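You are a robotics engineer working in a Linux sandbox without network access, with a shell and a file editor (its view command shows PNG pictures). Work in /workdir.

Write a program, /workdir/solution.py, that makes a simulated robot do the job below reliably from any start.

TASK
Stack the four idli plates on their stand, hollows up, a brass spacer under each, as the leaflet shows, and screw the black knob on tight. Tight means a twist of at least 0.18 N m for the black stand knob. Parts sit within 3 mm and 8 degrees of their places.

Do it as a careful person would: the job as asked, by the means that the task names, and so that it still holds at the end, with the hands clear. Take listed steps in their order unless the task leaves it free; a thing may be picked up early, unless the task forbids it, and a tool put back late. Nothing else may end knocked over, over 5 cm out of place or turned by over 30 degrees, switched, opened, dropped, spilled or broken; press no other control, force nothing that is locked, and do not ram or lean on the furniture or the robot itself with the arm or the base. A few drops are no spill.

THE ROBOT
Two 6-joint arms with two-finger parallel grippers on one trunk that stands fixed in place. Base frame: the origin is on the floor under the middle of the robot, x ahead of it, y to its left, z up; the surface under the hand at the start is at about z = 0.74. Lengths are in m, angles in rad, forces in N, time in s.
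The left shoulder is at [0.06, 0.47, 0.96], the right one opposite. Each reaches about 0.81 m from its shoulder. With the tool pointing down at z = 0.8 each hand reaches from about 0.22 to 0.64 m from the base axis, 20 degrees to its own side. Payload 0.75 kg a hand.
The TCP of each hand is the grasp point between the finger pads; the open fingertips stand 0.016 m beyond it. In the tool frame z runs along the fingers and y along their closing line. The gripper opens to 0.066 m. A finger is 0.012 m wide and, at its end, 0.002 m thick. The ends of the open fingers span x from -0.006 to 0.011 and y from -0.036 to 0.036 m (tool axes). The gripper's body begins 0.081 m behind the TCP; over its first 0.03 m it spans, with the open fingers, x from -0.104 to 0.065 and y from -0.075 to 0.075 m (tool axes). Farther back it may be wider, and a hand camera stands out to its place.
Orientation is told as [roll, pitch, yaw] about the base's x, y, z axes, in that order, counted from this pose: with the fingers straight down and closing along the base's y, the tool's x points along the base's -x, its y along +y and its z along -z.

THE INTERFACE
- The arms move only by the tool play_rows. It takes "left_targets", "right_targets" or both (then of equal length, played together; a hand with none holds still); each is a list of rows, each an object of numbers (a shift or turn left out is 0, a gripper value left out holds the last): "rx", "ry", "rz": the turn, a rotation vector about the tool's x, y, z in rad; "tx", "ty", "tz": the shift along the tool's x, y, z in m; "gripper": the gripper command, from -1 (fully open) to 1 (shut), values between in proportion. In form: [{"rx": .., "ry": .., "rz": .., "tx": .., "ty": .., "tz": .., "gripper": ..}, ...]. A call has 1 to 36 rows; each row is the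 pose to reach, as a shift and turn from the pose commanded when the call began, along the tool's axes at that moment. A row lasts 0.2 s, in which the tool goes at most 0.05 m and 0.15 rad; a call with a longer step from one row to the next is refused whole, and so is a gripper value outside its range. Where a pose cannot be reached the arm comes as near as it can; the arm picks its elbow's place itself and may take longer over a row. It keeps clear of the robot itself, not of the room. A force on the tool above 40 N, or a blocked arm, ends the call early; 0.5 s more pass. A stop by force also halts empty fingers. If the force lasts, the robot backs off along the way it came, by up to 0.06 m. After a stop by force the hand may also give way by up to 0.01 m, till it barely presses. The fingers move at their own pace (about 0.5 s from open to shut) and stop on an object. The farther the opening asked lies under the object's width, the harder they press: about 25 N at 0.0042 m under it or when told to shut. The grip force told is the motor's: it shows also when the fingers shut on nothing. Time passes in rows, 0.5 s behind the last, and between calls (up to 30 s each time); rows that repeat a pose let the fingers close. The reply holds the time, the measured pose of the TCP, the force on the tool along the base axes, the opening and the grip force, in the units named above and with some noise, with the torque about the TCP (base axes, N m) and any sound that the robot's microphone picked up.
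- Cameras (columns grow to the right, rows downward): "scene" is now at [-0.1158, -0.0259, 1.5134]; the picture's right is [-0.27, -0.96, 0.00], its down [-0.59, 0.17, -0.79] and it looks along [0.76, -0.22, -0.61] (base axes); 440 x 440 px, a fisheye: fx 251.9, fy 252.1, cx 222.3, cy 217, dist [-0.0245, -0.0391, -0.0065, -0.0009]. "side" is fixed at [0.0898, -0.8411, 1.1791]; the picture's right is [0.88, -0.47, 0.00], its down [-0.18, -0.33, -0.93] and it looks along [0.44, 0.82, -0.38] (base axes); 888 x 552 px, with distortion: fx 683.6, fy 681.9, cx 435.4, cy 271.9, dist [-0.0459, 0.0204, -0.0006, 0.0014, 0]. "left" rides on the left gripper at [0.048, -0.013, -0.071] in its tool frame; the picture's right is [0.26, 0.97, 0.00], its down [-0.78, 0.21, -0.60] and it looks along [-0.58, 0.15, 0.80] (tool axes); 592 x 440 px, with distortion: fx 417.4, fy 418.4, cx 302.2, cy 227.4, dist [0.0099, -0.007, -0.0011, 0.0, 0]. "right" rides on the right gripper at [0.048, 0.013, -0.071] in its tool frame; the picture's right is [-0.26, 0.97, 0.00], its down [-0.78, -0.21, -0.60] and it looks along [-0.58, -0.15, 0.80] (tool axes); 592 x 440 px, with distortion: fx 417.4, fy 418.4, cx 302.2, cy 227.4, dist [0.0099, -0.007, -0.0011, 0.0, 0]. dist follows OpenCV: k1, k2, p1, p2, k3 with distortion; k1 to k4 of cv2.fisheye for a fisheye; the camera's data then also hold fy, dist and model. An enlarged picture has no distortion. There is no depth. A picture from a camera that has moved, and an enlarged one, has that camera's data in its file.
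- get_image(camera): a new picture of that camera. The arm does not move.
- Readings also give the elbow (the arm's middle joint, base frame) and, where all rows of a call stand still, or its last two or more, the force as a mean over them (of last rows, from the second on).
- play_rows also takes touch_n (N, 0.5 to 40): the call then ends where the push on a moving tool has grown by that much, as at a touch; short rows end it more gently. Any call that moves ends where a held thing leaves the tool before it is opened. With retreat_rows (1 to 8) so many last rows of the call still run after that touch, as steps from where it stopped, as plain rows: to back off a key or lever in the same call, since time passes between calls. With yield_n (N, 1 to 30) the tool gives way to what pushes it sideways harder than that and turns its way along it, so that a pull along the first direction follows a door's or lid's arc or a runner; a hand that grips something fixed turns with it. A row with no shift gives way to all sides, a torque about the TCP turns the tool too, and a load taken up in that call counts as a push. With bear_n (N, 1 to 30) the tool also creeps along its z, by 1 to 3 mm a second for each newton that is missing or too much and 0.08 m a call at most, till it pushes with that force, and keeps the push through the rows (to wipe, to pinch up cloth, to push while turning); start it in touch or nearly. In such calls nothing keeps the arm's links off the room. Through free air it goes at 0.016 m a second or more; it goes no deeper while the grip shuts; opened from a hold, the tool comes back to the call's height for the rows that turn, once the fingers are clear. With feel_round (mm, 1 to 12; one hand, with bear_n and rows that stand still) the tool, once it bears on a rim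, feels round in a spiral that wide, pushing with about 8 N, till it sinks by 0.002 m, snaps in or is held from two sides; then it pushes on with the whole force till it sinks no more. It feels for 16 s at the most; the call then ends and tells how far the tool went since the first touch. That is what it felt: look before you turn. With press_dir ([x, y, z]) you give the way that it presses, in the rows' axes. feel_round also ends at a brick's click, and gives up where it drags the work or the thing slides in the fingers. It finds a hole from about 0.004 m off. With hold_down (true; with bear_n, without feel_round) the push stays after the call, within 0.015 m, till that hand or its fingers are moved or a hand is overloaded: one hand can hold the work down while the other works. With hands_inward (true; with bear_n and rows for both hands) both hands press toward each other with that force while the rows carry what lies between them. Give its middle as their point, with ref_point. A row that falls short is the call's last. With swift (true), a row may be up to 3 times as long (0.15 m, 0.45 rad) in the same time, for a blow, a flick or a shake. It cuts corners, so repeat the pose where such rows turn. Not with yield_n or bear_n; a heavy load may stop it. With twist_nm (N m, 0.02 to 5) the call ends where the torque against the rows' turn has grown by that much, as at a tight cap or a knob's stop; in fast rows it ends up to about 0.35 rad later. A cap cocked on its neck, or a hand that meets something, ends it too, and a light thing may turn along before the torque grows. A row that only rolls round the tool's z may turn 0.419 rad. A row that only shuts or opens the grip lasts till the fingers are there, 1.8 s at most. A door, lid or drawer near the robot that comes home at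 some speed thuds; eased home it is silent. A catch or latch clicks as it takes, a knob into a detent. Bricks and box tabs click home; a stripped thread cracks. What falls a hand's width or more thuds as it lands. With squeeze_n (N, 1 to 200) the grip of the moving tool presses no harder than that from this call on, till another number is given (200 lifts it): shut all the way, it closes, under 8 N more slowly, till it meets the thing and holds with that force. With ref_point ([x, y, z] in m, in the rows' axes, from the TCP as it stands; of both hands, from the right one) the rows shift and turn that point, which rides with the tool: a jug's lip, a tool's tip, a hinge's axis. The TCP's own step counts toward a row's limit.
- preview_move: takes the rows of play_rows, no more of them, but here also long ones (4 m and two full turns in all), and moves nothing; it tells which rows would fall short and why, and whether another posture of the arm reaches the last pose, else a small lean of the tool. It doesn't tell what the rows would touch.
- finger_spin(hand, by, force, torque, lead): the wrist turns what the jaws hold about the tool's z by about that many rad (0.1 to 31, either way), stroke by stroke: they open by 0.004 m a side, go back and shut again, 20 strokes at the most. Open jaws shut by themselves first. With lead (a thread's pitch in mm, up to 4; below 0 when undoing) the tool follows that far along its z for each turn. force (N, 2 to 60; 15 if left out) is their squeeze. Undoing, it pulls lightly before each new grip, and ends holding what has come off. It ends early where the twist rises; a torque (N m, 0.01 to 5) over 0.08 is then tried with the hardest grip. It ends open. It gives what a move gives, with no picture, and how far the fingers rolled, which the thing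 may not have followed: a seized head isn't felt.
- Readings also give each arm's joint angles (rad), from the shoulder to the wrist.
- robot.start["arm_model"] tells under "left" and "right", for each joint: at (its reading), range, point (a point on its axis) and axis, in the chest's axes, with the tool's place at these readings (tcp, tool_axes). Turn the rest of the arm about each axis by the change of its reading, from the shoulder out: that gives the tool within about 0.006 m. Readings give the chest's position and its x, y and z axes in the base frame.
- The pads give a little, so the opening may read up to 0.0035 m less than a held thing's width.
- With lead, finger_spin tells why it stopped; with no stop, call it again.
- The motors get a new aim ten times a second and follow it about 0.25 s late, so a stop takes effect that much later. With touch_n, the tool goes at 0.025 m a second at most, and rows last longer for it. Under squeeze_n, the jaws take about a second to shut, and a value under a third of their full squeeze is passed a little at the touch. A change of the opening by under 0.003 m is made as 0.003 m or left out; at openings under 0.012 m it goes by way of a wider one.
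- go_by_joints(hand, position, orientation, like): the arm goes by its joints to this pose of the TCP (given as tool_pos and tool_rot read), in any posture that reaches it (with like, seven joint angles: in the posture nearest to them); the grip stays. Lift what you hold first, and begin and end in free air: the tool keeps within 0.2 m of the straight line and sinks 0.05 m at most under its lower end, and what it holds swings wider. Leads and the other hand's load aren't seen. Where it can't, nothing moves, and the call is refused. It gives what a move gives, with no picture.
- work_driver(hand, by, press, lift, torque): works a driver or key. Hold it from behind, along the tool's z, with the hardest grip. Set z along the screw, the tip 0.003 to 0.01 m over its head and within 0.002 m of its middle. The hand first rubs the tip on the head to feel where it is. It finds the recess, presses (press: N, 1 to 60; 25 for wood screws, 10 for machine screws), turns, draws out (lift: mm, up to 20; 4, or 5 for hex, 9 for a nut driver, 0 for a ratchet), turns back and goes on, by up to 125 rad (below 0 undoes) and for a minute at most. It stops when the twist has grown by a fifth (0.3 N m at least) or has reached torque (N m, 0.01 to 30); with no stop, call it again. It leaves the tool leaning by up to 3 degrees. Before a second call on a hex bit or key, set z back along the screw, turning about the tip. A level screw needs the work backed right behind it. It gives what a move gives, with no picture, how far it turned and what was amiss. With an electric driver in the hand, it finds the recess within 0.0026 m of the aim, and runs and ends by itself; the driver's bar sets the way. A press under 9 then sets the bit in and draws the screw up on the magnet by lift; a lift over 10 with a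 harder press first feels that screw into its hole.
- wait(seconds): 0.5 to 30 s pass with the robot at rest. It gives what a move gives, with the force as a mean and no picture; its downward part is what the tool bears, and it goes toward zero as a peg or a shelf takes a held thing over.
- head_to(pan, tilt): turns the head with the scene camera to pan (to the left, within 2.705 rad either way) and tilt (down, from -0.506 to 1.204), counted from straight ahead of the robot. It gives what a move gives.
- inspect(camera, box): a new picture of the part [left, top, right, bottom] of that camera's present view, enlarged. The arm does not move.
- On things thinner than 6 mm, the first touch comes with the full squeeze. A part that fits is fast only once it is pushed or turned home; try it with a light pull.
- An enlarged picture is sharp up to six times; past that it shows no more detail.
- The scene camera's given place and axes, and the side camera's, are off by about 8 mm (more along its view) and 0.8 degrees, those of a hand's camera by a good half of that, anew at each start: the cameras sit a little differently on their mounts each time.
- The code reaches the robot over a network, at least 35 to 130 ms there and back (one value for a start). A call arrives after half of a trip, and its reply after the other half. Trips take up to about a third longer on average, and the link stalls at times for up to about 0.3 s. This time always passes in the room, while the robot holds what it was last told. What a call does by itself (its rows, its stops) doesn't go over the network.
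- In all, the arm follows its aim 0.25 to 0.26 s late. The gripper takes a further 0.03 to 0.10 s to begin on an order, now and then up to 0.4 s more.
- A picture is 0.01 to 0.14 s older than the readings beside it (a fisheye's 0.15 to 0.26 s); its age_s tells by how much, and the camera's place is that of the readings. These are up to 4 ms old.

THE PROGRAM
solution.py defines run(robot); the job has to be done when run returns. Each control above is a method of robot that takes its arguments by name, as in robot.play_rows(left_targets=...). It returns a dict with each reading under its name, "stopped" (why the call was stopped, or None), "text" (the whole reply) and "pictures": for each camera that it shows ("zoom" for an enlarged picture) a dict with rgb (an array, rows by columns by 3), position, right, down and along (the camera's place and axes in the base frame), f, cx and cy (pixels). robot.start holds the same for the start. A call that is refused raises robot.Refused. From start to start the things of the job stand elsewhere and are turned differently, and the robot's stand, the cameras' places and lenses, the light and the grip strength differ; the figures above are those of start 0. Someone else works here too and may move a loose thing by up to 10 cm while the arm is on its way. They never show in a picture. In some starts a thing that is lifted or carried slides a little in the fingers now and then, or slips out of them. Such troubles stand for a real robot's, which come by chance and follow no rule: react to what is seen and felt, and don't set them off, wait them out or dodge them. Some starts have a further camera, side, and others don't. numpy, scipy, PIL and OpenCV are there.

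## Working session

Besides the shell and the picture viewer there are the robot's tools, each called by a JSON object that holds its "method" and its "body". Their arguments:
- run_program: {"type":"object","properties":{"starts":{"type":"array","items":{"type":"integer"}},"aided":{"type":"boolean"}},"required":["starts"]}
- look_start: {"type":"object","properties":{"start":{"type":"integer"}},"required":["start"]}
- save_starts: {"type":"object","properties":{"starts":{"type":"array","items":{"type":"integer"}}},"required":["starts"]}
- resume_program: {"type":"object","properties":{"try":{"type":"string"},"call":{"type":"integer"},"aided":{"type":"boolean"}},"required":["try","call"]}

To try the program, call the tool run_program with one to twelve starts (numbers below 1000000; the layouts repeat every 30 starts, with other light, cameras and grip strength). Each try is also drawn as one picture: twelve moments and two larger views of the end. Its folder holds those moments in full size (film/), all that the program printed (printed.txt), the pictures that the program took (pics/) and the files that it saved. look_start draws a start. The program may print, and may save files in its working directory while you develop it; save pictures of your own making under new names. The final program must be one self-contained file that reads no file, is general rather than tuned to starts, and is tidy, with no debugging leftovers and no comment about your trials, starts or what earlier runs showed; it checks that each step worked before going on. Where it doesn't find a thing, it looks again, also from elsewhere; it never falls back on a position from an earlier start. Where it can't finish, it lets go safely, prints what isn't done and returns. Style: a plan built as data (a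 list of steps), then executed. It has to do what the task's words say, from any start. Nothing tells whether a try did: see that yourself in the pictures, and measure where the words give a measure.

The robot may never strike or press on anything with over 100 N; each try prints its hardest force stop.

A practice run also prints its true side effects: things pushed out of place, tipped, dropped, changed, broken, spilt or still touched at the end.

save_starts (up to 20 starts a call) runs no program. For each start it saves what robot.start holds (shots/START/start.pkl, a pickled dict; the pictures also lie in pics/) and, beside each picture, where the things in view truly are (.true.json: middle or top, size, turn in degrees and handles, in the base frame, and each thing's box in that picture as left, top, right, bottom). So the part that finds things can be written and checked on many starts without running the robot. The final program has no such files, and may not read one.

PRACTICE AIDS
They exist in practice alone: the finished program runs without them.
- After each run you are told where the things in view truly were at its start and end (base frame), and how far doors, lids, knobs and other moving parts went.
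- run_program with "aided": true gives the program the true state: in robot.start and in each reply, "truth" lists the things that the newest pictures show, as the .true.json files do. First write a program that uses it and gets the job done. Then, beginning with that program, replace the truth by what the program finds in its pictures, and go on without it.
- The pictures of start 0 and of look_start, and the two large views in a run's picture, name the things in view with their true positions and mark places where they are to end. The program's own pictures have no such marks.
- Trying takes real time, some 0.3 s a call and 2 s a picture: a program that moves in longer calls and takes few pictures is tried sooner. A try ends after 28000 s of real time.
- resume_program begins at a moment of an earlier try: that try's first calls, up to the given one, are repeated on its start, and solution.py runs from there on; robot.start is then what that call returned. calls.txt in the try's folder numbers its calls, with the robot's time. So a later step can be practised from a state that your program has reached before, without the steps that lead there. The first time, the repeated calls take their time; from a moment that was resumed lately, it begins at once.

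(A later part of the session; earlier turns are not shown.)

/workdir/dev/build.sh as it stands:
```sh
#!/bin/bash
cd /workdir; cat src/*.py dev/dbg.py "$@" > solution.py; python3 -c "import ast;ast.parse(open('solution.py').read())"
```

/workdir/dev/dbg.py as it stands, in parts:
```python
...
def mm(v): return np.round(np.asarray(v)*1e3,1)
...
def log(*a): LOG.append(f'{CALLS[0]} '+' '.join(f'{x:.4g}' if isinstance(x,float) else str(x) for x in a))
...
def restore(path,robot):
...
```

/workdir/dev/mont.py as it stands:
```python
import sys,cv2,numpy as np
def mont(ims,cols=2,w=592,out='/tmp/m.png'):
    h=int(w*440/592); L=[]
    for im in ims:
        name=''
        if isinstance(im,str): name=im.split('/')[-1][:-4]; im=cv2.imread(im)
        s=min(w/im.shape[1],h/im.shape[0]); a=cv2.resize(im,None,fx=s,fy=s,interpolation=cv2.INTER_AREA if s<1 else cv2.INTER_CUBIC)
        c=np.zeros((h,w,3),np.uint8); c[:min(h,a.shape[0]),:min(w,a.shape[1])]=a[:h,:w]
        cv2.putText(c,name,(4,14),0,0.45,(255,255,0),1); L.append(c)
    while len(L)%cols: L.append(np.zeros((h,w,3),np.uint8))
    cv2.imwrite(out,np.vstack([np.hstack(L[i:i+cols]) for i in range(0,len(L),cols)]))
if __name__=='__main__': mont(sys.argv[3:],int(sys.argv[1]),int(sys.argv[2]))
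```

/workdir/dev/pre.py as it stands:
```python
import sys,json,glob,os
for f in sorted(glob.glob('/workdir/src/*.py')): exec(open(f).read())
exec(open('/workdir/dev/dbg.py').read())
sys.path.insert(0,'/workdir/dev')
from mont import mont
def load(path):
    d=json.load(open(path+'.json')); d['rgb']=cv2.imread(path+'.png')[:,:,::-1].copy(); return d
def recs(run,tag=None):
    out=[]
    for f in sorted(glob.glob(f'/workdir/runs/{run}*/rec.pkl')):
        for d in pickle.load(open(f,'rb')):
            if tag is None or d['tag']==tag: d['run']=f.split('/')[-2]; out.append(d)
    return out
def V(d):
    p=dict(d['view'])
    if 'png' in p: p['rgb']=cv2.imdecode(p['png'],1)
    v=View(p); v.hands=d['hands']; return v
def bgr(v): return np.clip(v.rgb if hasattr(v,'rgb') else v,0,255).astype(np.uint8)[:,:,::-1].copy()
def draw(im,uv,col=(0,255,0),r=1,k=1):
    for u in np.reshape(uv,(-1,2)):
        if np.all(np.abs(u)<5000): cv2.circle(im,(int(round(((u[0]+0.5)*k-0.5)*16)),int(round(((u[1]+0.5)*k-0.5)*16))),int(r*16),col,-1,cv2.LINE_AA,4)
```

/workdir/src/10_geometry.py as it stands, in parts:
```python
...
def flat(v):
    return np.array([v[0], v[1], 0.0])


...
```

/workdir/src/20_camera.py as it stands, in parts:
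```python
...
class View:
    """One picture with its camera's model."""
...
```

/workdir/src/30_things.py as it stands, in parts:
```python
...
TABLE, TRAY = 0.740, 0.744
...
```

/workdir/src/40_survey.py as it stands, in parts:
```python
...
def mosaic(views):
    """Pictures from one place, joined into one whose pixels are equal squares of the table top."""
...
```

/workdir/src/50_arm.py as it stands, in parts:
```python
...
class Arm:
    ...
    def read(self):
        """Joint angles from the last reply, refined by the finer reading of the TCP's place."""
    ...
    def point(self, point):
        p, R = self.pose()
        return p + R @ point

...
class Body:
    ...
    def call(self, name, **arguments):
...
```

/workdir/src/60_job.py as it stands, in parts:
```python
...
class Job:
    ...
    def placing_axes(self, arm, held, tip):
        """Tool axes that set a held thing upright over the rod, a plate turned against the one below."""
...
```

```bash
cd /workdir && cat runs/013_start0/log.txt
```

```text
440 press 482.5 miss [-0.7 -0.3  2. ] q7 0.047 F [6.4, 7.3, 9.1] T [-0.26, 0.09, -0.04] w 0.0302 None None
441 press 483.3 miss [ 0.3 -0.4  4.1] q7 0.047 F [1.6, 1.3, 1.1] T [0.04, 0.05, -0.04] w 0.0302 None None
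442 press 484.1 miss [-0.   0.3  6.9] q7 0.047 F [-0.1, -1.1, 2.3] T [0.12, 0.17, 0.04] w 0.0302 None None
443 press 484.9 miss [-0.1  0.4  7. ] q7 0.047 F [6.1, 6.1, 10.8] T [-0.11, 0.29, 0.0] w 0.0302 None None
444 press 485.7 miss [-0.2  0.2  7.1] q7 0.047 F [3.8, 2.6, 13.9] T [-0.17, 0.32, 0.01] w 0.0302 None None
445 press 486.5 miss [-0.2  0.2  7.1] q7 0.047 F [3.2, 2.3, 14.1] T [-0.22, 0.12, 0.05] w 0.0302 None None
446 TRUTH [(' foot', [0.381, -0.054, 0.83], 42.0, 0), ('plate', [0.381, -0.053, 0.858], -110.0, 0), ('plate', [0.381, -0.053, 0.782], 10.0, 0), ('plate', [0.38, -0.053, 0.896], -174.0, 0), ('plate', [0.381, -0.054, 0.82], 70.0, 0), (' knob', [0.381, -0.054, 0.928], -138.0, 0)]
447 roll 2.55 489.1 miss [ 1.  -1.1  7.7] q7 2.59 F [-4.8, -4.9, 9.8] T [-0.14, -0.27, 0.07] w 0.0302 None None
448 TRUTH [(' foot', [0.38, -0.052, 0.83], 40.0, 0), ('plate', [0.38, -0.051, 0.858], -112.0, 0), ('plate', [0.38, -0.051, 0.783], 8.0, 0), ('plate', [0.379, -0.051, 0.896], -175.0, 0), ('plate', [0.38, -0.052, 0.821], 68.0, 0), (' knob', [0.38, -0.052, 0.928], 76.0, 0)]
450 roll -5.20 493.7 miss [ 1.2 -1.  16.7] q7 -2.59 F [-3.5, -5.2, -0.3] T [0.05, -0.18, 0.0] w 0.0422 None None
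452 centred 495.3 miss [ 0.1 -0.7 18.6] q7 -2.593 F [4.3, 6.9, 1.7] T [-0.03, 0.13, -0.02] w 0.0422 None None
453 shut 496.7 miss [ 1.  -1.7 18.5] q7 -2.594 F [1.4, 2.4, 0.5] T [-0.09, 0.07, -0.01] w 0.0284 None None
454 roll 5.19 501.3 miss [ 0.9 -2.  19.5] q7 2.588 F [2.9, 4.5, -0.1] T [0.03, 0.11, 0.03] w 0.0284 None None
455 TRUTH [(' foot', [0.38, -0.052, 0.83], 40.0, 0), ('plate', [0.381, -0.052, 0.858], -112.0, 0), ('plate', [0.38, -0.052, 0.782], 9.0, 0), ('plate', [0.38, -0.052, 0.896], -175.0, 0), ('plate', [0.381, -0.052, 0.82], 68.0, 0), (' knob', [0.38, -0.052, 0.927], 139.0, 0)]
457 roll -5.19 505.8 miss [-1.3  1.7 20.5] q7 -2.587 F [2.0, 4.1, -1.5] T [-0.05, 0.1, -0.01] w 0.0424 None None
461 centred 509.4 miss [ 0.  -0.9 20.3] q7 -2.583 F [2.8, 3.2, -0.1] T [-0.11, 0.12, 0.01] w 0.0424 None None
462 shut 510.8 miss [-0.5 -1.5 20.2] q7 -2.58 F [3.8, 3.5, 0.6] T [0.17, 0.04, 0.04] w 0.028 None None
463 roll 5.18 515 miss [ 1.3 -2.5 21.1] q7 2.591 F [-3.1, -2.9, -2.6] T [0.22, -0.36, 0.01] w 0.028 None None
464 TRUTH [(' foot', [0.38, -0.052, 0.83], 39.0, 0), ('plate', [0.38, -0.052, 0.858], -112.0, 0), ('plate', [0.38, -0.052, 0.782], 8.0, 0), ('plate', [0.379, -0.052, 0.896], -176.0, 0), ('plate', [0.38, -0.052, 0.82], 67.0, 0), (' knob', [0.38, -0.052, 0.926], -157.0, 0)]
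466 roll -5.20 519.5 miss [-0.2 -1.6 20.1] q7 -2.589 F [6.8, 8.3, 0.9] T [-0.08, 0.18, 0.01] w 0.042 None None
470 centred 522.8 miss [-0.  -0.1 20.8] q7 -2.59 F [6.5, 8.2, -0.9] T [0.12, -0.12, 0.0] w 0.042 None None
471 shut 524.2 miss [ 1.7 -0.7 20.6] q7 -2.59 F [0.7, 2.0, -0.5] T [0.01, -0.21, 0.0] w 0.0284 None None
472 roll 5.19 528.8 miss [ 3.8 -0.8 21.5] q7 2.587 F [1.7, 2.0, 0.5] T [0.12, -0.26, 0.05] w 0.0284 None None
473 TRUTH [(' foot', [0.377, -0.053, 0.83], 30.0, 0), ('plate', [0.378, -0.053, 0.858], -122.0, 0), ('plate', [0.377, -0.052, 0.782], -2.0, 0), ('plate', [0.377, -0.053, 0.896], 174.0, 0), ('plate', [0.378, -0.053, 0.82], 58.0, 0), (' knob', [0.377, -0.053, 0.925], -93.0, 0)]
475 roll -5.19 533.2 miss [ 2.5 -0.9 19.8] q7 -2.594 F [6.3, 8.9, -0.1] T [0.02, -0.01, -0.04] w 0.0422 None None
478 centred 535.6 miss [-0.1  0.6 20.1] q7 -2.595 F [-1.2, -0.7, -0.7] T [0.01, 0.13, 0.02] w 0.0422 None None
479 shut 537.1 miss [ 1.5 -1.1 20.1] q7 -2.594 F [2.8, 3.6, 0.4] T [-0.31, 0.06, 0.03] w 0.0284 None None
480 roll 5.19 541.7 miss [ 3.1 -3.1 21. ] q7 2.595 F [-0.3, 0.3, -0.5] T [0.22, -0.08, 0.02] w 0.0284 None None
481 TRUTH [(' foot', [0.378, -0.053, 0.83], 26.0, 0), ('plate', [0.379, -0.053, 0.858], -126.0, 0), ('plate', [0.378, -0.053, 0.782], -6.0, 0), ('plate', [0.378, -0.053, 0.896], 170.0, 0), ('plate', [0.379, -0.053, 0.82], 54.0, 0), (' knob', [0.378, -0.053, 0.924], -30.0, 0)]
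483 roll -5.20 546.2 miss [ 1.3 -0.8 20.3] q7 -2.591 F [3.3, 4.9, 0.2] T [-0.16, 0.01, 0.01] w 0.0416 None None
484 centred 547 miss [ 0.1 -0.3 22.1] q7 -2.596 F [6.2, 7.7, 1.6] T [-0.17, 0.11, -0.02] w 0.0416 None None
485 shut 548.4 miss [ 0.4 -0.9 22.4] q7 -2.596 F [7.3, 9.6, 2.1] T [-0.27, 0.03, -0.04] w 0.0284 None None
486 roll 5.20 555.1 miss [ 1.4  0.3 23.1] q7 2.585 F [-2.8, -1.6, -0.6] T [0.1, -0.29, 0.09] w 0.0284 None None
487 TRUTH [(' foot', [0.379, -0.056, 0.83], 6.0, 0), ('plate', [0.38, -0.056, 0.858], -146.0, 0), ('plate', [0.38, -0.056, 0.783], -26.0, 0), ('plate', [0.38, -0.056, 0.896], 150.0, 0), ('plate', [0.38, -0.056, 0.82], 34.0, 0), (' knob', [0.379, -0.056, 0.923], 33.0, 0)]
489 roll -5.19 559.7 miss [-0.4 -0.3 20.3] q7 -2.585 F [5.3, 6.8, 1.0] T [-0.16, 0.12, 0.02] w 0.0422 None None
489 centred 559.7 miss [-0.4 -0.3 20.3] q7 -2.585 F [5.3, 6.8, 1.0] T [-0.16, 0.12, 0.02] w 0.0422 None None
490 shut 561.6 miss [-1.7  1.7 20.6] q7 -2.593 F [-1.7, -3.4, 0.7] T [0.12, -0.06, -0.01] w 0.029 None None
491 roll 5.19 566.2 miss [ 2.7 -3.  21.3] q7 2.589 F [4.0, 3.9, 0.1] T [-0.2, -0.13, 0.06] w 0.029 None None
492 TRUTH [(' foot', [0.378, -0.053, 0.83], -2.0, 0), ('plate', [0.379, -0.053, 0.858], -154.0, 0), ('plate', [0.378, -0.053, 0.782], -34.0, 0), ('plate', [0.378, -0.054, 0.896], 142.0, 0), ('plate', [0.378, -0.054, 0.82], 26.0, 0), (' knob', [0.378, -0.053, 0.923], 96.0, 0)]
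494 roll -5.20 570.7 miss [ 0.3 -0.3 20.9] q7 -2.592 F [0.4, 1.7, -0.3] T [0.03, -0.02, 0.01] w 0.042 None None
494 centred 570.7 miss [ 0.3 -0.3 20.9] q7 -2.592 F [0.4, 1.7, -0.3] T [0.03, -0.02, 0.01] w 0.042 None None
495 shut 572.1 miss [ 0.6 -0.8 21.2] q7 -2.593 F [3.4, 5.1, 0.4] T [-0.23, 0.03, -0.01] w 0.0292 None None
496 STOPPED stopped in row 13 (right hand): the torque grew by the amount asked; the commanded pose is now the measured one
496 roll 5.19 575.9 miss [-1.8  2.2 21.4] q7 0.883 F [-0.1, -0.1, -1.0] T [0.2, 0.08, -0.14] w 0.0292 stopped in row 13 (right hand): the torque grew by the amount asked; the commanded pose is now the measured one None
497 TRUTH [(' foot', [0.385, -0.055, 0.83], -28.0, 0), ('plate', [0.385, -0.055, 0.858], -180.0, 0), ('plate', [0.385, -0.055, 0.782], -60.0, 0), ('plate', [0.385, -0.055, 0.896], 116.0, 0), ('plate', [0.385, -0.055, 0.82], 0.0, 0), (' knob', [0.385, -0.055, 0.922], -103.0, 0)]
497 SAVED seat
499 roll 0.05 577 miss [-1.7  2.2 21.4] q7 0.894 F [-3.0, -3.1, -0.6] T [0.18, -0.05, 0.15] w 0.0292 None None
500 roll 0.05 577.8 miss [-1.6  2.1 21.4] q7 0.947 F [-3.5, -4.4, -0.4] T [0.12, -0.02, 0.21] w 0.0292 None None
501 roll 0.05 578.6 miss [-1.6  2.1 21.5] q7 0.989 F [2.1, 1.7, 0.1] T [-0.05, 0.17, 0.2] w 0.0292 None None
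502 roll 0.05 579.4 miss [-1.7  2.  21.4] q7 1.039 F [-2.1, -5.1, 0.1] T [0.2, -0.02, 0.24] w 0.0292 None None
503 roll 0.05 580.2 miss [-1.7  2.  21.5] q7 1.086 F [1.7, 1.7, 0.5] T [-0.05, 0.1, 0.22] w 0.0292 None None
504 roll 0.05 581 miss [-1.8  2.  21.6] q7 1.134 F [-2.6, -3.8, 0.0] T [0.18, -0.07, 0.24] w 0.0292 None None
505 roll 0.05 581.9 miss [-1.7  1.9 21.6] q7 1.191 F [-3.6, -5.2, -0.7] T [0.22, -0.08, 0.2] w 0.0292 None None
506 roll 0.05 582.7 miss [-1.7  1.9 21.6] q7 1.234 F [-1.7, -2.4, -0.5] T [0.08, 0.02, 0.24] w 0.0292 None None
507 roll 0.05 583.5 miss [-1.6  1.9 21.6] q7 1.29 F [-3.3, -4.7, -0.4] T [0.22, -0.14, 0.19] w 0.0292 None None
508 roll 0.05 584.3 miss [-1.7  1.7 21.6] q7 1.326 F [7.3, 8.7, 6.0] T [-0.46, 0.18, 0.3] w 0.0292 None None
509 TRUTH [(' foot', [0.385, -0.056, 0.83], -31.0, 0), ('plate', [0.385, -0.056, 0.858], 177.0, 0), ('plate', [0.385, -0.056, 0.782], -63.0, 0), ('plate', [0.385, -0.056, 0.896], 113.0, 0), ('plate', [0.385, -0.056, 0.82], -3.0, 0), (' knob', [0.385, -0.056, 0.922], -128.0, 0)]
509 time: 584.3
left_tool_pos: [0.3177, 0.4753, 1.025]
left_tool_rot: [0.033, 0.014, -0.061]
left_force: [0.9, -0.3, 0.3]
left_torque: [-0.01, 0.01, 0.0]
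left_gripper_width: 0.066
left_gripper_force: 0.0
left_joint angles: [0.007, -0.319, 0.0, 2.019, -0.035, 1.454, -0.051]
left_elbow: [0.0228, 0.47, 1.2641]
right_tool_pos: [0.3859, -0.0596, 0.928]
right_tool_rot: [-0.038, -0.014, -0.417]
right_force: [7.3, 8.7, 6.0]
right_torque: [-0.46, 0.18, 0.3]
right_gripper_width: 0.0292
right_gripper_force: 24.5
right_joint angles: [0.909, 0.668, 0.0, 1.007, -0.023, 1.501, 1.326]
right_elbow: [0.2031, -0.2869, 1.1589]
right joints allow a turn about the tool's z of: [1.571, -4.363]
chest position: [-0.0001, -0.0001, 0.96]
chest axes: [[1.0, 0.0, 0.0001], [0.0, 1.0, 0.0], [-0.0001, 0.0, 1.0]]
head pan, tilt: [0.002, 0.902]
```

```bash
cd /workdir && cat > dev/e9.py <<'EOF'
def tr(j,robot):
    r=robot.get_image(camera='scene'); CALLS[0]+=1
    out=[]
    for t in r.get('truth',[]) if isinstance(r.get('truth'),list) else r['truth']['things']:
        if 'tray' in t['name'] or 'spacer' in t['name']: continue
        out.append((t['name'][-4:],t['yaw'],t['tilt']))
        last=t
    log('TRUTH',out,last)
@guarded
def run(robot):
    j=restore('/workdir/runs/013_start0/state_0497_seat.pkl',robot)
    j.body.now=robot.start
    for a in j.arms: a.read()
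    arm=j.arms[1]; held=j.held; tip=j.study[1]; R=j.placing_axes(arm,held,tip)
    def st(tag):
        n=j.body.now
        log(tag, n['time'], 'miss',mm(tip - arm.point(held.base)), 'q7',round(arm.q[5],3), 'F',n['right_force'],'T',n['right_torque'],'w',arm.opening, n['stopped'], [k for k in n if 'sound' in k or 'mean' in k])
    def roll(by,rate=0.4,hold=0,**k):
        n=math.ceil(abs(by)/rate)
        j.body.call('play_rows',right_targets=[{'rz':by*min(i+1,n)/n} for i in range(n+hold)],**k); st(f'roll {by:.2f}')
    for k in range(12):
        roll(0.1,hold=2)
        tz=[]
        for i in range(3):
            j.body.call('wait',seconds=0.5); tz.append(j.body.now['right_torque'][2])
        log(tz)
        if k%2: tr(j,robot)
    log(j.body.now['text'])
EOF
dev/build.sh dev/e9.py
```

```text
(no output)
```

{"method": "resume_program", "body": {"try": "013_start0", "call": 508, "aided": true}}

```text
start 0: the program ran to its end; ended at 639 s after 54 calls; force stops 0; side effects: id knob is still touched; picture: runs/014_start0/film.png
truly, at the start (base frame, m): idli stand foot middle [0.461, 0.003, 0.83], turned 43.0 degrees; brass spacer middle [0.402, 0.192, 0.751], turned -91.0 degrees; idli plate middle [0.443, 0.329, 0.755], turned -91.0 degrees; brass spacer middle [0.389, -0.234, 0.751], turned -92.0 degrees; idli plate middle [0.423, -0.373, 0.755], turned -67.0 degrees; brass spacer middle [0.462, 0.192, 0.751], turned -91.0 degrees; idli plate middle [0.636, 0.313, 0.755], turned -178.0 degrees; brass spacer middle [0.436, -0.224, 0.751], turned 87.0 degrees; idli plate middle [0.6, -0.308, 0.755], turned -17.0 degrees; black stand knob middle [0.575, -0.446, 0.758], turned 173.0 degrees; green drying tray middle [0.528,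 0.285, 0.746], turned -91.0 degrees; orange drying tray middle [0.51, -0.334, 0.746], turned -92.0 degrees
truly, at the end (base frame, m): idli stand foot middle [0.382, -0.056, 0.83], turned -80.0 degrees; idli plate middle [0.382, -0.057, 0.858], turned 127.0 degrees; idli plate middle [0.382, -0.057, 0.782], turned -112.0 degrees; idli plate middle [0.382, -0.057, 0.896], turned 62.0 degrees; idli plate middle [0.382, -0.057, 0.82], turned -53.0 degrees; black stand knob middle [0.382, -0.057, 0.922], turned 166.0 degrees; orange drying tray middle [0.511, -0.334, 0.746], turned -92.0 degrees; green drying tray middle [0.528, 0.285, 0.746], turned -91.0 degrees
```

```bash
cd /workdir && cat runs/014_start0/log.txt
```

```text
498 roll 0.10 585.5 miss [-1.6  1.5 21.7] q7 1.443 F [0.3, -0.5, 0.9] T [0.02, -0.02, 0.22] w 0.0292 None ['left_mean force', 'right_mean force']
501 [0.18, 0.13, 0.12]
502 roll 0.10 590.1 miss [-1.5  1.5 21.7] q7 1.534 F [0.5, 0.5, 0.0] T [0.12, 0.01, 0.23] w 0.0292 None ['left_mean force', 'right_mean force']
505 [0.18, 0.17, 0.09]
506 TRUTH [('foot', -37.0, 0), ('late', 170.0, 0), ('late', -69.0, 0), ('late', 106.0, 0), ('late', -9.0, 0), ('knob', -140.0, 0)] {'name': 'black stand knob', 'centre': [0.384, -0.056, 0.922], 'size': [0.032, 0.032, 0.029], 'yaw': -140.0, 'tilt': 0, 'foot_top_z': [0.908, 0.937]}
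507 roll 0.10 594.7 miss [-1.3  1.5 21.8] q7 1.635 F [-0.2, -0.6, 0.0] T [0.15, -0.06, 0.2] w 0.029 None ['left_mean force', 'right_mean force']
510 [0.16, 0.13, 0.17]
511 roll 0.10 599.2 miss [-1.6  1.3 21.9] q7 1.729 F [6.9, 8.0, 5.8] T [-0.31, 0.12, 0.32] w 0.029 None ['left_mean force', 'right_mean force']
514 [0.22, 0.19, 0.19]
515 TRUTH [('foot', -42.0, 0), ('late', 165.0, 0), ('late', -74.0, 0), ('late', 101.0, 0), ('late', -14.0, 0), ('knob', -150.0, 0)] {'name': 'black stand knob', 'centre': [0.384, -0.056, 0.922], 'size': [0.032, 0.032, 0.029], 'yaw': -150.0, 'tilt': 0, 'foot_top_z': [0.908, 0.937]}
516 roll 0.10 603.8 miss [-0.9  0.9 21.8] q7 1.841 F [0.3, 0.2, -0.1] T [0.09, 0.02, 0.24] w 0.0292 None ['left_mean force', 'right_mean force']
519 [0.18, 0.15, 0.14]
520 roll 0.10 608.3 miss [-0.7  0.9 21.9] q7 1.939 F [0.9, -1.0, 0.0] T [0.09, 0.0, 0.21] w 0.0292 None ['left_mean force', 'right_mean force']
523 [0.15, 0.13, 0.14]
524 TRUTH [('foot', -51.0, 0), ('late', 155.0, 0), ('late', -84.0, 0), ('late', 91.0, 0), ('late', -24.0, 0), ('knob', -161.0, 0)] {'name': 'black stand knob', 'centre': [0.383, -0.056, 0.922], 'size': [0.032, 0.032, 0.029], 'yaw': -161.0, 'tilt': 0, 'foot_top_z': [0.908, 0.937]}
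525 roll 0.10 613 miss [-0.7  0.9 22. ] q7 2.039 F [0.2, 1.9, -0.2] T [0.07, 0.01, 0.27] w 0.029 None ['left_mean force', 'right_mean force']
528 [0.17, 0.13, 0.15]
529 roll 0.10 617.5 miss [-0.5  1.1 22. ] q7 2.144 F [0.4, 0.5, -0.2] T [0.1, -0.05, 0.22] w 0.029 None ['left_mean force', 'right_mean force']
532 [0.16, 0.19, 0.14]
533 TRUTH [('foot', -61.0, 0), ('late', 146.0, 0), ('late', -93.0, 0), ('late', 81.0, 0), ('late', -34.0, 0), ('knob', -172.0, 0)] {'name': 'black stand knob', 'centre': [0.382, -0.056, 0.922], 'size': [0.032, 0.032, 0.029], 'yaw': -172.0, 'tilt': 0, 'foot_top_z': [0.908, 0.937]}
534 roll 0.10 622.1 miss [-1.   0.9 22. ] q7 2.227 F [4.6, 5.9, 3.4] T [-0.24, 0.1, 0.32] w 0.029 None ['left_mean force', 'right_mean force']
537 [0.28, 0.2, 0.17]
538 roll 0.10 626.6 miss [-0.9  1.  22.1] q7 2.342 F [-6.4, -9.3, -0.5] T [0.24, -0.17, 0.19] w 0.029 None ['left_mean force', 'right_mean force']
541 [0.15, 0.19, 0.11]
542 TRUTH [('foot', -70.0, 0), ('late', 136.0, 0), ('late', -103.0, 0), ('late', 72.0, 0), ('late', -43.0, 0), ('knob', 177.0, 0)] {'name': 'black stand knob', 'centre': [0.382, -0.057, 0.922], 'size': [0.032, 0.032, 0.029], 'yaw': 177.0, 'tilt': 0, 'foot_top_z': [0.908, 0.937]}
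543 roll 0.10 631.2 miss [-1.4  0.7 22.1] q7 2.429 F [5.6, 6.7, 4.9] T [-0.21, 0.18, 0.32] w 0.029 None ['left_mean force', 'right_mean force']
546 [0.26, 0.21, 0.18]
547 roll 0.10 635.7 miss [-1.5  0.8 22.2] q7 2.541 F [0.4, 0.3, -0.4] T [0.05, -0.02, 0.22] w 0.0288 None ['left_mean force', 'right_mean force']
550 [0.19, 0.16, 0.17]
551 TRUTH [('foot', -80.0, 0), ('late', 127.0, 0), ('late', -112.0, 0), ('late', 62.0, 0), ('late', -53.0, 0), ('knob', 166.0, 0)] {'name': 'black stand knob', 'centre': [0.382, -0.056, 0.922], 'size': [0.032, 0.032, 0.029], 'yaw': 166.0, 'tilt': 0, 'foot_top_z': [0.908, 0.937]}
551 time: 639.0
left_tool_pos: [0.3178, 0.4752, 1.0251]
left_tool_rot: [0.033, 0.014, -0.061]
left_force: [0.5, 0.6, -0.4]
left_mean force: [-0.12, 0.11, 0.21]
left_torque: [-0.01, 0.03, 0.0]
left_gripper_width: 0.066
left_gripper_force: 0.0
left_joint angles: [0.007, -0.318, 0.0, 2.019, -0.035, 1.454, -0.051]
left_elbow: [0.0231, 0.4701, 1.2641]
right_tool_pos: [0.3851, -0.0591, 0.9274]
right_tool_rot: [0.002, -0.04, -1.64]
right_force: [-0.5, 0.9, -0.4]
right_mean force: [0.39, 0.2, 0.11]
right_torque: [0.06, -0.06, 0.17]
right_gripper_width: 0.0288
right_gripper_force: 25.1
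right_joint angles: [0.911, 0.667, 0.0, 1.011, -0.024, 1.496, 2.552]
right_elbow: [0.2021, -0.2871, 1.1591]
chest position: [-0.0, -0.0001, 0.96]
chest axes: [[1.0, 0.0, 0.0], [0.0, 1.0, 0.0], [0.0, 0.0, 1.0]]
head pan, tilt: [0.002, 0.902]
```

```bash
cd /workdir && python3 - <<'EOF'
s=open('dev/e9.py').read()
i=s.index('    for k in range(12):')
s=s[:i]+'''    for k in range(12):
        roll(0.12,rate=0.06,hold=6 if k==0 else 1,bear_n=12)
        tz=[]
        for i in range(2):
            j.body.call('wait',seconds=0.5); tz.append((j.body.now['right_torque'][2],j.body.now['right_force'][2]))
        log(tz)
        tr(j,robot)
    log(j.body.now['text'][-900:])
'''
s=s.replace("log('TRUTH',out,last)","log('TRUTH',out,last['centre'],'rel',(out[-1][1]-out[0][1])%360-360)")
open('dev/e9.py','w').write(s)
EOF
dev/build.sh dev/e9.py
```

```text
(no output)
```

{"method": "resume_program", "body": {"try": "013_start0", "call": 508, "aided": true}}

```text
start 0: the program ran to its end; ended at 628 s after 48 calls; force stops 0; side effects: id knob is still touched; picture: runs/015_start0/film.png
truly, at the start (base frame, m): idli stand foot middle [0.461, 0.003, 0.83], turned 43.0 degrees; brass spacer middle [0.402, 0.192, 0.751], turned -91.0 degrees; idli plate middle [0.443, 0.329, 0.755], turned -91.0 degrees; brass spacer middle [0.389, -0.234, 0.751], turned -92.0 degrees; idli plate middle [0.423, -0.373, 0.755], turned -67.0 degrees; brass spacer middle [0.462, 0.192, 0.751], turned -91.0 degrees; idli plate middle [0.636, 0.313, 0.755], turned -178.0 degrees; brass spacer middle [0.436, -0.224, 0.751], turned 87.0 degrees; idli plate middle [0.6, -0.308, 0.755], turned -17.0 degrees; black stand knob middle [0.575, -0.446, 0.758], turned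 173.0 degrees; green drying tray middle [0.528, 0.285, 0.746], turned -91.0 degrees; orange drying tray middle [0.51, -0.334, 0.746], turned -92.0 degrees
truly, at the end (base frame, m): idli stand foot middle [0.385, -0.054, 0.83], turned -41.0 degrees; idli plate middle [0.386, -0.054, 0.858], turned 164.0 degrees; idli plate middle [0.386, -0.054, 0.782], turned -74.0 degrees; idli plate middle [0.385, -0.054, 0.896], turned 100.0 degrees; idli plate middle [0.385, -0.054, 0.82], turned -15.0 degrees; black stand knob middle [0.385, -0.054, 0.922], turned 176.0 degrees; orange drying tray middle [0.511, -0.334, 0.746], turned -92.0 degrees; green drying tray middle [0.528, 0.285, 0.746], turned -91.0 degrees; idli stand leaflet middle [0.83, -0.02, 0.873], turned -90.0 degrees
```

```bash
cd /workdir && cat runs/015_start0/log.txt | cut -c1-200
```

```text
498 roll 0.12 586.5 miss [-2.2  0.8 22. ] q7 1.459 F [2.5, 2.9, 14.7] T [-0.34, 0.08, 0.21] w 0.029 None ['left_mean force', 'right_mean force']
500 [(0.19, 13.0), (0.12, 12.4)]
501 TRUTH [('foot', -31.0, 0), ('late', 176.0, 0), ('late', -63.0, 0), ('late', 112.0, 0), ('late', -3.0, 0), ('knob', -135.0, 0)] [0.385, -0.055, 0.922] rel -104
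502 roll 0.12 590.1 miss [-3.1 -1.3 22.2] q7 1.567 F [1.1, 2.2, 13.4] T [-0.16, 0.11, 0.3] w 0.0288 None []
504 [(0.23, 12.7), (0.19, 12.6)]
505 TRUTH [('foot', -32.0, 0), ('late', 175.0, 0), ('late', -64.0, 0), ('late', 111.0, 0), ('late', -5.0, 0), ('knob', -141.0, 0)] [0.385, -0.054, 0.922] rel -109
506 roll 0.12 593.7 miss [-3.5 -1.8 22.3] q7 1.679 F [-3.1, -4.1, 8.9] T [0.32, -0.33, 0.42] w 0.0288 None []
508 [(0.33, 7.6), (0.22, 9.4)]
509 TRUTH [('foot', -32.0, 0), ('late', 175.0, 0), ('late', -65.0, 0), ('late', 111.0, 0), ('late', -5.0, 0), ('knob', -147.0, 0)] [0.385, -0.054, 0.922] rel -115
510 roll 0.12 597.2 miss [-3.8 -2.1 22.5] q7 1.793 F [-0.3, -0.2, 16.2] T [-0.02, -0.02, 0.44] w 0.0288 None []
512 [(0.29, 15.2), (0.26, 15.5)]
513 TRUTH [('foot', -32.0, 0), ('late', 174.0, 0), ('late', -65.0, 0), ('late', 110.0, 0), ('late', -5.0, 0), ('knob', -152.0, 0)] [0.385, -0.054, 0.922] rel -120
514 roll 0.12 600.7 miss [-4.  -2.4 22.6] q7 1.912 F [-0.1, -1.3, 13.5] T [-0.08, 0.05, 0.43] w 0.0288 None []
516 [(0.38, 13.9), (0.3, 12.8)]
517 TRUTH [('foot', -33.0, 0), ('late', 174.0, 0), ('late', -65.0, 0), ('late', 110.0, 0), ('late', -6.0, 0), ('knob', -159.0, 0)] [0.385, -0.054, 0.922] rel -126
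518 roll 0.12 604.2 miss [-4.1 -2.5 23.4] q7 2.026 F [1.6, 2.0, 13.8] T [-0.1, 0.1, 0.5] w 0.0284 None []
520 [(0.4, 14.3), (0.35, 13.8)]
521 TRUTH [('foot', -33.0, 0), ('late', 174.0, 0), ('late', -65.0, 0), ('late', 109.0, 0), ('late', -6.0, 0), ('knob', -161.0, 0)] [0.385, -0.054, 0.922] rel -128
522 roll 0.12 607.8 miss [-4.5 -2.7 23.5] q7 2.141 F [2.8, 2.0, 15.6] T [-0.1, 0.1, 0.55] w 0.0284 None []
524 [(0.45, 13.8), (0.36, 14.1)]
525 TRUTH [('foot', -33.0, 0), ('late', 173.0, 0), ('late', -65.0, 0), ('late', 109.0, 0), ('late', -6.0, 0), ('knob', -167.0, 0)] [0.385, -0.054, 0.922] rel -134
526 roll 0.12 611.3 miss [-5.  -2.8 23.6] q7 2.271 F [2.5, 3.9, 14.9] T [-0.08, 0.06, 0.44] w 0.0284 None []
528 [(0.4, 14.1), (0.32, 14.2)]
529 TRUTH [('foot', -35.0, 0), ('late', 171.0, 0), ('late', -67.0, 0), ('late', 107.0, 0), ('late', -8.0, 0), ('knob', -174.0, 0), ('flet', -90.0, 0)] [0.83, -0.02, 0.873] rel -55
530 roll 0.12 614.8 miss [-5.1 -3.1 24. ] q7 2.385 F [2.5, 2.6, 15.1] T [-0.14, 0.08, 0.54] w 0.0284 None []
532 [(0.41, 15.7), (0.34, 15.3)]
533 TRUTH [('foot', -38.0, 0), ('late', 168.0, 0), ('late', -71.0, 0), ('late', 103.0, 0), ('late', -12.0, 0), ('knob', -178.0, 0), ('flet', -90.0, 0)] [0.83, -0.02, 0.873] rel -52
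534 roll 0.12 618.3 miss [-5.6 -3.1 24.7] q7 2.512 F [3.2, 3.6, 15.8] T [-0.1, 0.07, 0.44] w 0.0282 None []
536 [(0.36, 15.8), (0.34, 14.8)]
537 TRUTH [('foot', -41.0, 0), ('late', 165.0, 0), ('late', -74.0, 0), ('late', 100.0, 0), ('late', -15.0, 0), ('knob', 178.0, 0), ('flet', -90.0, 0)] [0.83, -0.02, 0.873] rel -49
538 roll 0.12 621.8 miss [-6.1 -3.2 26. ] q7 2.641 F [4.3, 4.7, 16.4] T [-0.09, 0.19, 0.38] w 0.0278 None []
540 [(0.32, 16.0), (0.3, 16.3)]
541 TRUTH [('foot', -41.0, 0), ('late', 164.0, 0), ('late', -74.0, 0), ('late', 100.0, 0), ('late', -15.0, 0), ('knob', 177.0, 0), ('flet', -90.0, 0)] [0.83, -0.02, 0.873] rel -49
542 roll 0.12 625.3 miss [-6.1 -3.2 26.6] q7 2.75 F [4.6, 4.9, 16.0] T [-0.11, 0.07, 0.47] w 0.0274 None []
544 [(0.38, 16.2), (0.27, 15.2)]
545 TRUTH [('foot', -41.0, 0), ('late', 164.0, 0), ('late', -74.0, 0), ('late', 100.0, 0), ('late', -15.0, 0), ('knob', 176.0, 0), ('flet', -90.0, 0)] [0.83, -0.02, 0.873] rel -49
545 time: 627.5
left_tool_pos: [0.3178, 0.4752, 1.0251]
left_tool_rot: [0.033, 0.014, -0.061]
left_force: [0.1, 0.0, 0.6]
left_mean force: [-0.17, -0.11, 0.04]
left_torque: [-0.01, 0.02, 0.01]
left_gripper_width: 0.066
left_gripper_force: 0.0
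left_joint angles: [0.007, -0.318, 0.0, 2.019, -0.035, 1.454, -0.051]
left_elbow: [0.0231, 0.4701, 1.2641]
right_tool_pos: [0.3889, -0.0561, 0.9225]
right_tool_rot: [0.026, 0.0, -1.852]
right_force: [4.4, 4.5, 15.2]
right_mean force: [4.16, 4.71, 15.47]
right_torque: [-0.15, 0.05, 0.27]
right_gripper_width: 0.0274
right_gripper_force: 25.1
right_joint angles: [0.909, 0.653, 0.0, 1.052, -0.024, 1.426, 2.765]
right_elbow: [0.201, -0.2889, 1.1619]
chest position: [-0.0002, -0.0001, 0.96]
chest axes: [[1.0, 0.0, 0.0002], [0.0, 1.0, 0.0], [-0.0002, 0.0, 1.0]]
head pan, tilt: [0.002, 0.902]
```

```bash
cd /workdir && python3 - <<'EOF'
import json,glob,numpy as np,pickle
for s in range(20):
    T={}
    for f in glob.glob(f'shots/{s}/pics/*.true.json'):
        for t in json.load(open(f))['things']: T[(t['name'],tuple(t['centre']))]=t
    st=pickle.load(open(f'shots/{s}/start.pkl','rb'))
    L=np.array([0.06,0.47]);R=np.array([0.06,-0.47])
    def d(t): c=np.array(t['centre'][:2]); return f"({c[0]:.3f},{c[1]:.3f}) L{np.linalg.norm(c-L):.3f} R{np.linalg.norm(c-R):.3f}"
    g=lambda n:[t for t in T.values() if n in t['name']]
    far=max(min(np.linalg.norm(np.array(t['centre'][:2])-S) for S in (L,R)) for t in g('idli plate'))
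    print(s,'foot',d(g('foot')[0]),'| knob',d(g('knob')[0]),g('knob')[0]['foot_top_z'][0],'| far plate %.3f'%far,[t['foot_top_z'][0] for t in g('idli plate')],[t['tilt'] for t in g('idli plate')], 'leaf',[t['centre'][:2] for t in g('leaflet')])
EOF
```

```text
0 foot (0.461,0.003) L0.616 R0.620 | knob (0.575,-0.446) L1.051 R0.516 0.744 | far plate 0.597 [0.744, 0.744, 0.744, 0.744] [0, 0, 0, 0] leaf []
1 foot (0.356,0.020) L0.539 R0.572 | knob (0.489,-0.478) L1.041 R0.429 0.74 | far plate 0.483 [0.744, 0.744, 0.744, 0.744] [0, 0, 0, 0] leaf []
2 foot (0.358,0.027) L0.534 R0.579 | knob (0.475,-0.403) L0.967 R0.420 0.744 | far plate 0.503 [0.744, 0.744, 0.744, 0.744] [0, 0, 0, 0] leaf [[0.732, -0.093]]
3 foot (0.425,0.085) L0.531 R0.664 | knob (0.490,-0.375) L0.948 R0.440 0.74 | far plate 0.528 [0.744, 0.744, 0.744, 0.744] [0, 0, 0, 0] leaf [[0.73, 0.08]]
4 foot (0.520,-0.128) L0.754 R0.573 | knob (0.565,-0.511) L1.103 R0.507 0.744 | far plate 0.622 [0.744, 0.744, 0.744, 0.744] [0, 0, 0, 0] leaf []
5 foot (0.498,-0.015) L0.654 R0.632 | knob (0.463,-0.423) L0.980 R0.406 0.744 | far plate 0.541 [0.744, 0.744, 0.742, 0.744] [0, 0, 1, 0] leaf [[0.731, -0.027]]
6 foot (0.519,0.027) L0.638 R0.677 | knob (0.621,-0.357) L0.999 R0.572 0.744 | far plate 0.633 [0.744, 0.744, 0.744, 0.744] [0, 0, 0, 0] leaf []
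7 foot (0.569,-0.094) L0.760 R0.633 | knob (0.523,-0.456) L1.035 R0.463 0.744 | far plate 0.541 [0.744, 0.744, 0.744, 0.744] [0, 0, 0, 0] leaf []
8 foot (0.465,-0.010) L0.628 R0.613 | knob (0.475,-0.418) L0.980 R0.418 0.744 | far plate 0.521 [0.744, 0.744, 0.743, 0.744] [0, 0, 1, 0] leaf [[0.729, 0.041]]
9 foot (0.401,0.101) L0.502 R0.665 | knob (0.475,-0.368) L0.935 R0.427 0.744 | far plate 0.504 [0.744, 0.744, 0.744, 0.744] [0, 0, 0, 0] leaf [[0.733, 0.045]]
10 foot (0.475,-0.063) L0.676 R0.581 | knob (0.480,-0.419) L0.983 R0.423 0.744 | far plate 0.498 [0.744, 0.744, 0.744, 0.744] [0, 0, 0, 0] leaf [[0.732, -0.026]]
11 foot (0.521,0.006) L0.654 R0.663 | knob (0.517,-0.390) L0.974 R0.464 0.744 | far plate 0.540 [0.744, 0.744, 0.744, 0.744] [0, 0, 0, 0] leaf []
12 foot (0.438,-0.038) L0.633 R0.574 | knob (0.469,-0.495) L1.048 R0.410 0.744 | far plate 0.532 [0.744, 0.744, 0.744, 0.744] [0, 0, 0, 0] leaf [[0.734, -0.066]]
13 foot (0.393,-0.025) L0.597 R0.556 | knob (0.489,-0.493) L1.054 R0.430 0.74 | far plate 0.500 [0.744, 0.744, 0.744, 0.744] [0, 0, 0, 0] leaf []
14 foot (0.419,-0.101) L0.674 R0.515 | knob (0.514,-0.476) L1.049 R0.454 0.744 | far plate 0.538 [0.744, 0.744, 0.744, 0.744] [0, 0, 0, 0] leaf []
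15 foot (0.447,0.126) L0.518 R0.711 | knob (0.479,-0.308) L0.884 R0.449 0.744 | far plate 0.531 [0.744, 0.744, 0.744, 0.744] [0, 0, 0, 0] leaf [[0.727, 0.099]]
16 foot (0.489,0.042) L0.606 R0.668 | knob (0.475,-0.418) L0.980 R0.418 0.744 | far plate 0.483 [0.744, 0.744, 0.744, 0.744] [0, 0, 0, 0] leaf [[0.729, -0.036]]
17 foot (0.462,0.010) L0.611 R0.626 | knob (0.525,-0.368) L0.958 R0.476 0.744 | far plate 0.549 [0.744, 0.744, 0.744, 0.744] [0, 0, 0, 0] leaf []
18 foot (0.534,0.015) L0.657 R0.678 | knob (0.529,-0.429) L1.014 R0.471 0.74 | far plate 0.549 [0.744, 0.744, 0.744, 0.744] [0, 0, 0, 0] leaf [[0.78, 0.03]]
19 foot (0.549,0.010) L0.671 R0.685 | knob (0.526,-0.344) L0.938 R0.483 0.744 | far plate 0.556 [0.744, 0.744, 0.744, 0.744] [0, 0, 0, 0] leaf []
```

View /workdir/runs/015_start0/film.png

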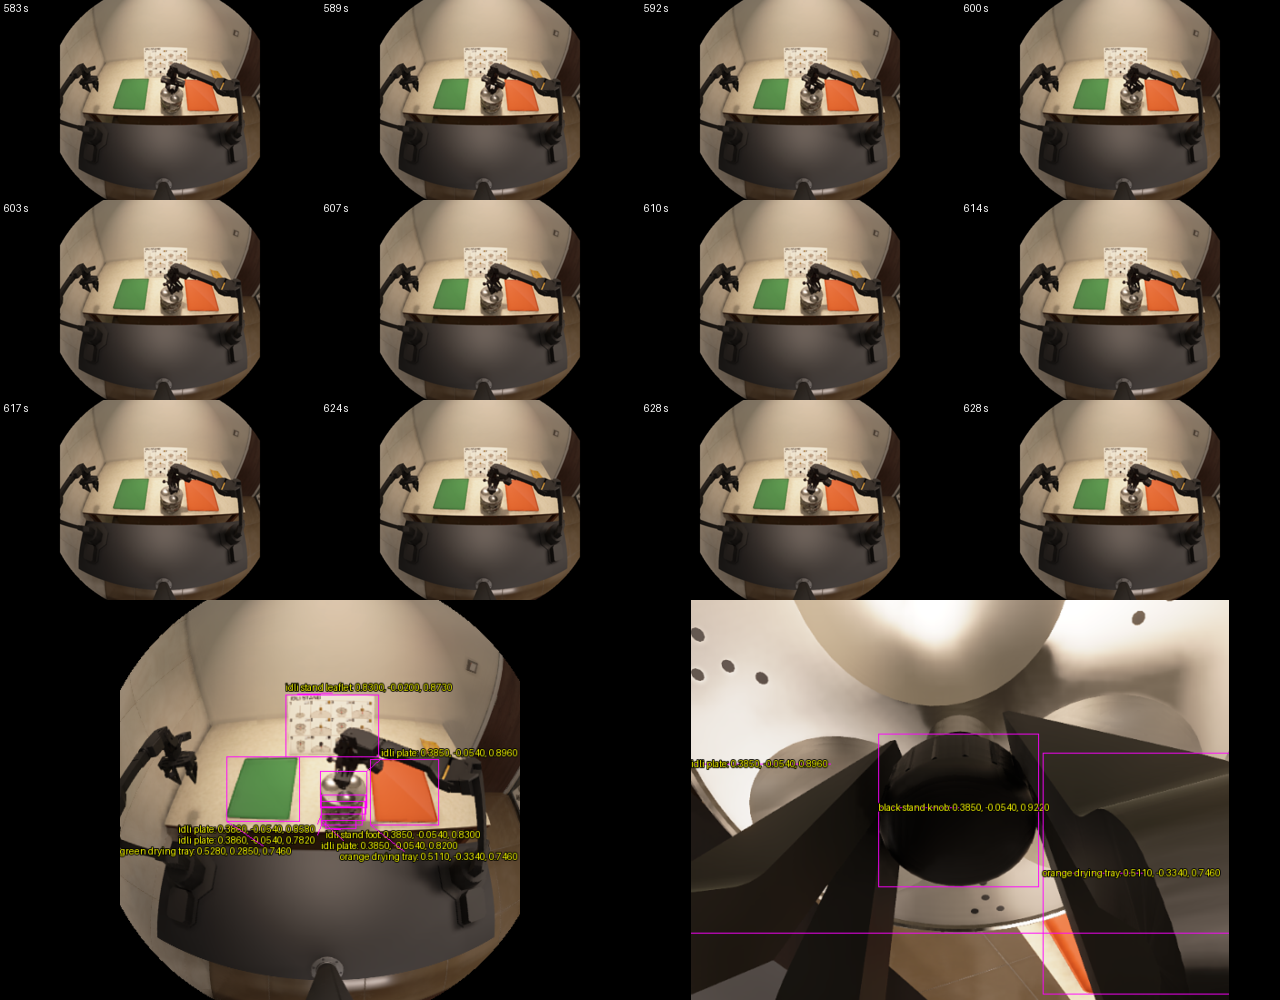

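```bash
cd /workdir && python3 - <<'EOF'
exec(open('dev/pre.py').read())
ims=[]
for s in range(20):
    T={}
    for f in glob.glob(f'shots/{s}/pics/*.true.json'):
        for t in json.load(open(f))['things']: T[(t['name'],tuple(t['centre']))]=t
    st=pickle.load(open(f'shots/{s}/start.pkl','rb'))
    v=View(st['pictures']['scene']); top=mosaic([v])
    foot=np.r_[[t for t in T.values() if 'foot' in t['name']][0]['centre'][:2],TABLE]
    im=bgr(top)
    # table edge: strongest horizontal step for x in 0.16..0.45
    g=cv2.GaussianBlur(top.grey,(0,0),2)[:,300:-300]; prof=np.median(-np.diff(g,axis=0),axis=1); xs=top.points[:-1,0,0]
    prof[xs>0.42]=0; xe=xs[prof.argmax()]
    trays=[t for t in T.values() if 'tray' in t['name']]
    X,Y=np.meshgrid(np.arange(0.25,0.6,0.003),np.arange(-0.3,0.3,0.003)); ok=X>xe+0.076
    for t in trays:
        a=math.radians(t['yaw']); dx,dy=X-t['centre'][0],Y-t['centre'][1]
        u,w=np.abs(dx*math.cos(a)+dy*math.sin(a))-t['size'][0]/2,np.abs(-dx*math.sin(a)+dy*math.cos(a))-t['size'][1]/2
        ok&=np.hypot(np.maximum(u,0),np.maximum(w,0))>0.076
    r,l=np.hypot(X-0.06,Y+0.47),np.hypot(X-0.06,Y-0.47)
    out=[]
    for a,b in((r,l),(l,r)):
        c=np.where(ok,10*np.maximum(a-0.53,0)+5*np.maximum(b-0.61,0)+0.3*np.hypot(X-foot[0],Y-foot[1]),9); i=c.argmin()
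        out.append(f'({X.flat[i]:.3f},{Y.flat[i]:.3f}) R{r.flat[i]:.3f} L{l.flat[i]:.3f} c{c.flat[i]:.2f}')
    print(s,'edge %.3f'%xe,out)
    ims.append(im)
mont([ims[i] for i in (4,6,7,11,18,19)],2,700)
EOF
```

```text
0 edge 0.304 ['(0.382,-0.048) R0.531 L0.610 c0.04', '(0.382,0.048) R0.610 L0.531 c0.04']
1 edge 0.236 ['(0.331,-0.015) R0.530 L0.556 c0.01', '(0.349,0.027) R0.575 L0.529 c0.00']
2 edge 0.231 ['(0.331,-0.015) R0.530 L0.556 c0.01', '(0.355,0.030) R0.581 L0.530 c0.00']
3 edge 0.234 ['(0.310,-0.003) R0.530 L0.535 c0.04', '(0.379,0.048) R0.608 L0.529 c0.02']
4 edge 0.298 ['(0.379,-0.048) R0.529 L0.608 c0.05', '(0.376,-0.042) R0.532 L0.602 c0.77']
5 edge 0.231 ['(0.379,-0.048) R0.529 L0.608 c0.04', '(0.379,0.048) R0.608 L0.529 c0.04']
6 edge 0.360 ['(0.439,-0.057) R0.561 L0.649 c0.54', '(0.439,0.099) R0.684 L0.530 c0.40']
7 edge 0.254 ['(0.379,-0.048) R0.529 L0.608 c0.06', '(0.349,0.027) R0.575 L0.529 c0.08']
8 edge 0.225 ['(0.379,-0.048) R0.529 L0.608 c0.03', '(0.379,0.048) R0.608 L0.529 c0.03']
9 edge 0.216 ['(0.331,-0.015) R0.530 L0.556 c0.04', '(0.367,0.057) R0.610 L0.515 c0.02']
10 edge 0.223 ['(0.379,-0.048) R0.529 L0.608 c0.03', '(0.367,0.039) R0.594 L0.529 c0.04']
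11 edge 0.244 ['(0.379,-0.048) R0.529 L0.608 c0.05', '(0.379,0.048) R0.608 L0.529 c0.04']
12 edge 0.206 ['(0.379,-0.048) R0.529 L0.608 c0.02', '(0.283,-0.018) R0.504 L0.537 c0.11']
13 edge 0.234 ['(0.376,-0.045) R0.530 L0.604 c0.01', '(0.355,0.030) R0.581 L0.530 c0.02']
14 edge 0.253 ['(0.376,-0.051) R0.525 L0.609 c0.02', '(0.346,0.024) R0.571 L0.530 c0.04']
15 edge 0.214 ['(0.310,-0.003) R0.530 L0.535 c0.06', '(0.376,0.051) R0.609 L0.525 c0.03']
16 edge 0.214 ['(0.379,-0.048) R0.529 L0.608 c0.04', '(0.379,0.048) R0.608 L0.529 c0.03']
17 edge 0.248 ['(0.379,-0.048) R0.529 L0.608 c0.03', '(0.379,0.048) R0.608 L0.529 c0.03']
18 edge 0.235 ['(0.379,-0.048) R0.529 L0.608 c0.05', '(0.379,0.048) R0.608 L0.529 c0.05']
19 edge 0.256 ['(0.358,-0.033) R0.529 L0.585 c0.06', '(0.379,0.048) R0.608 L0.529 c0.05']
```

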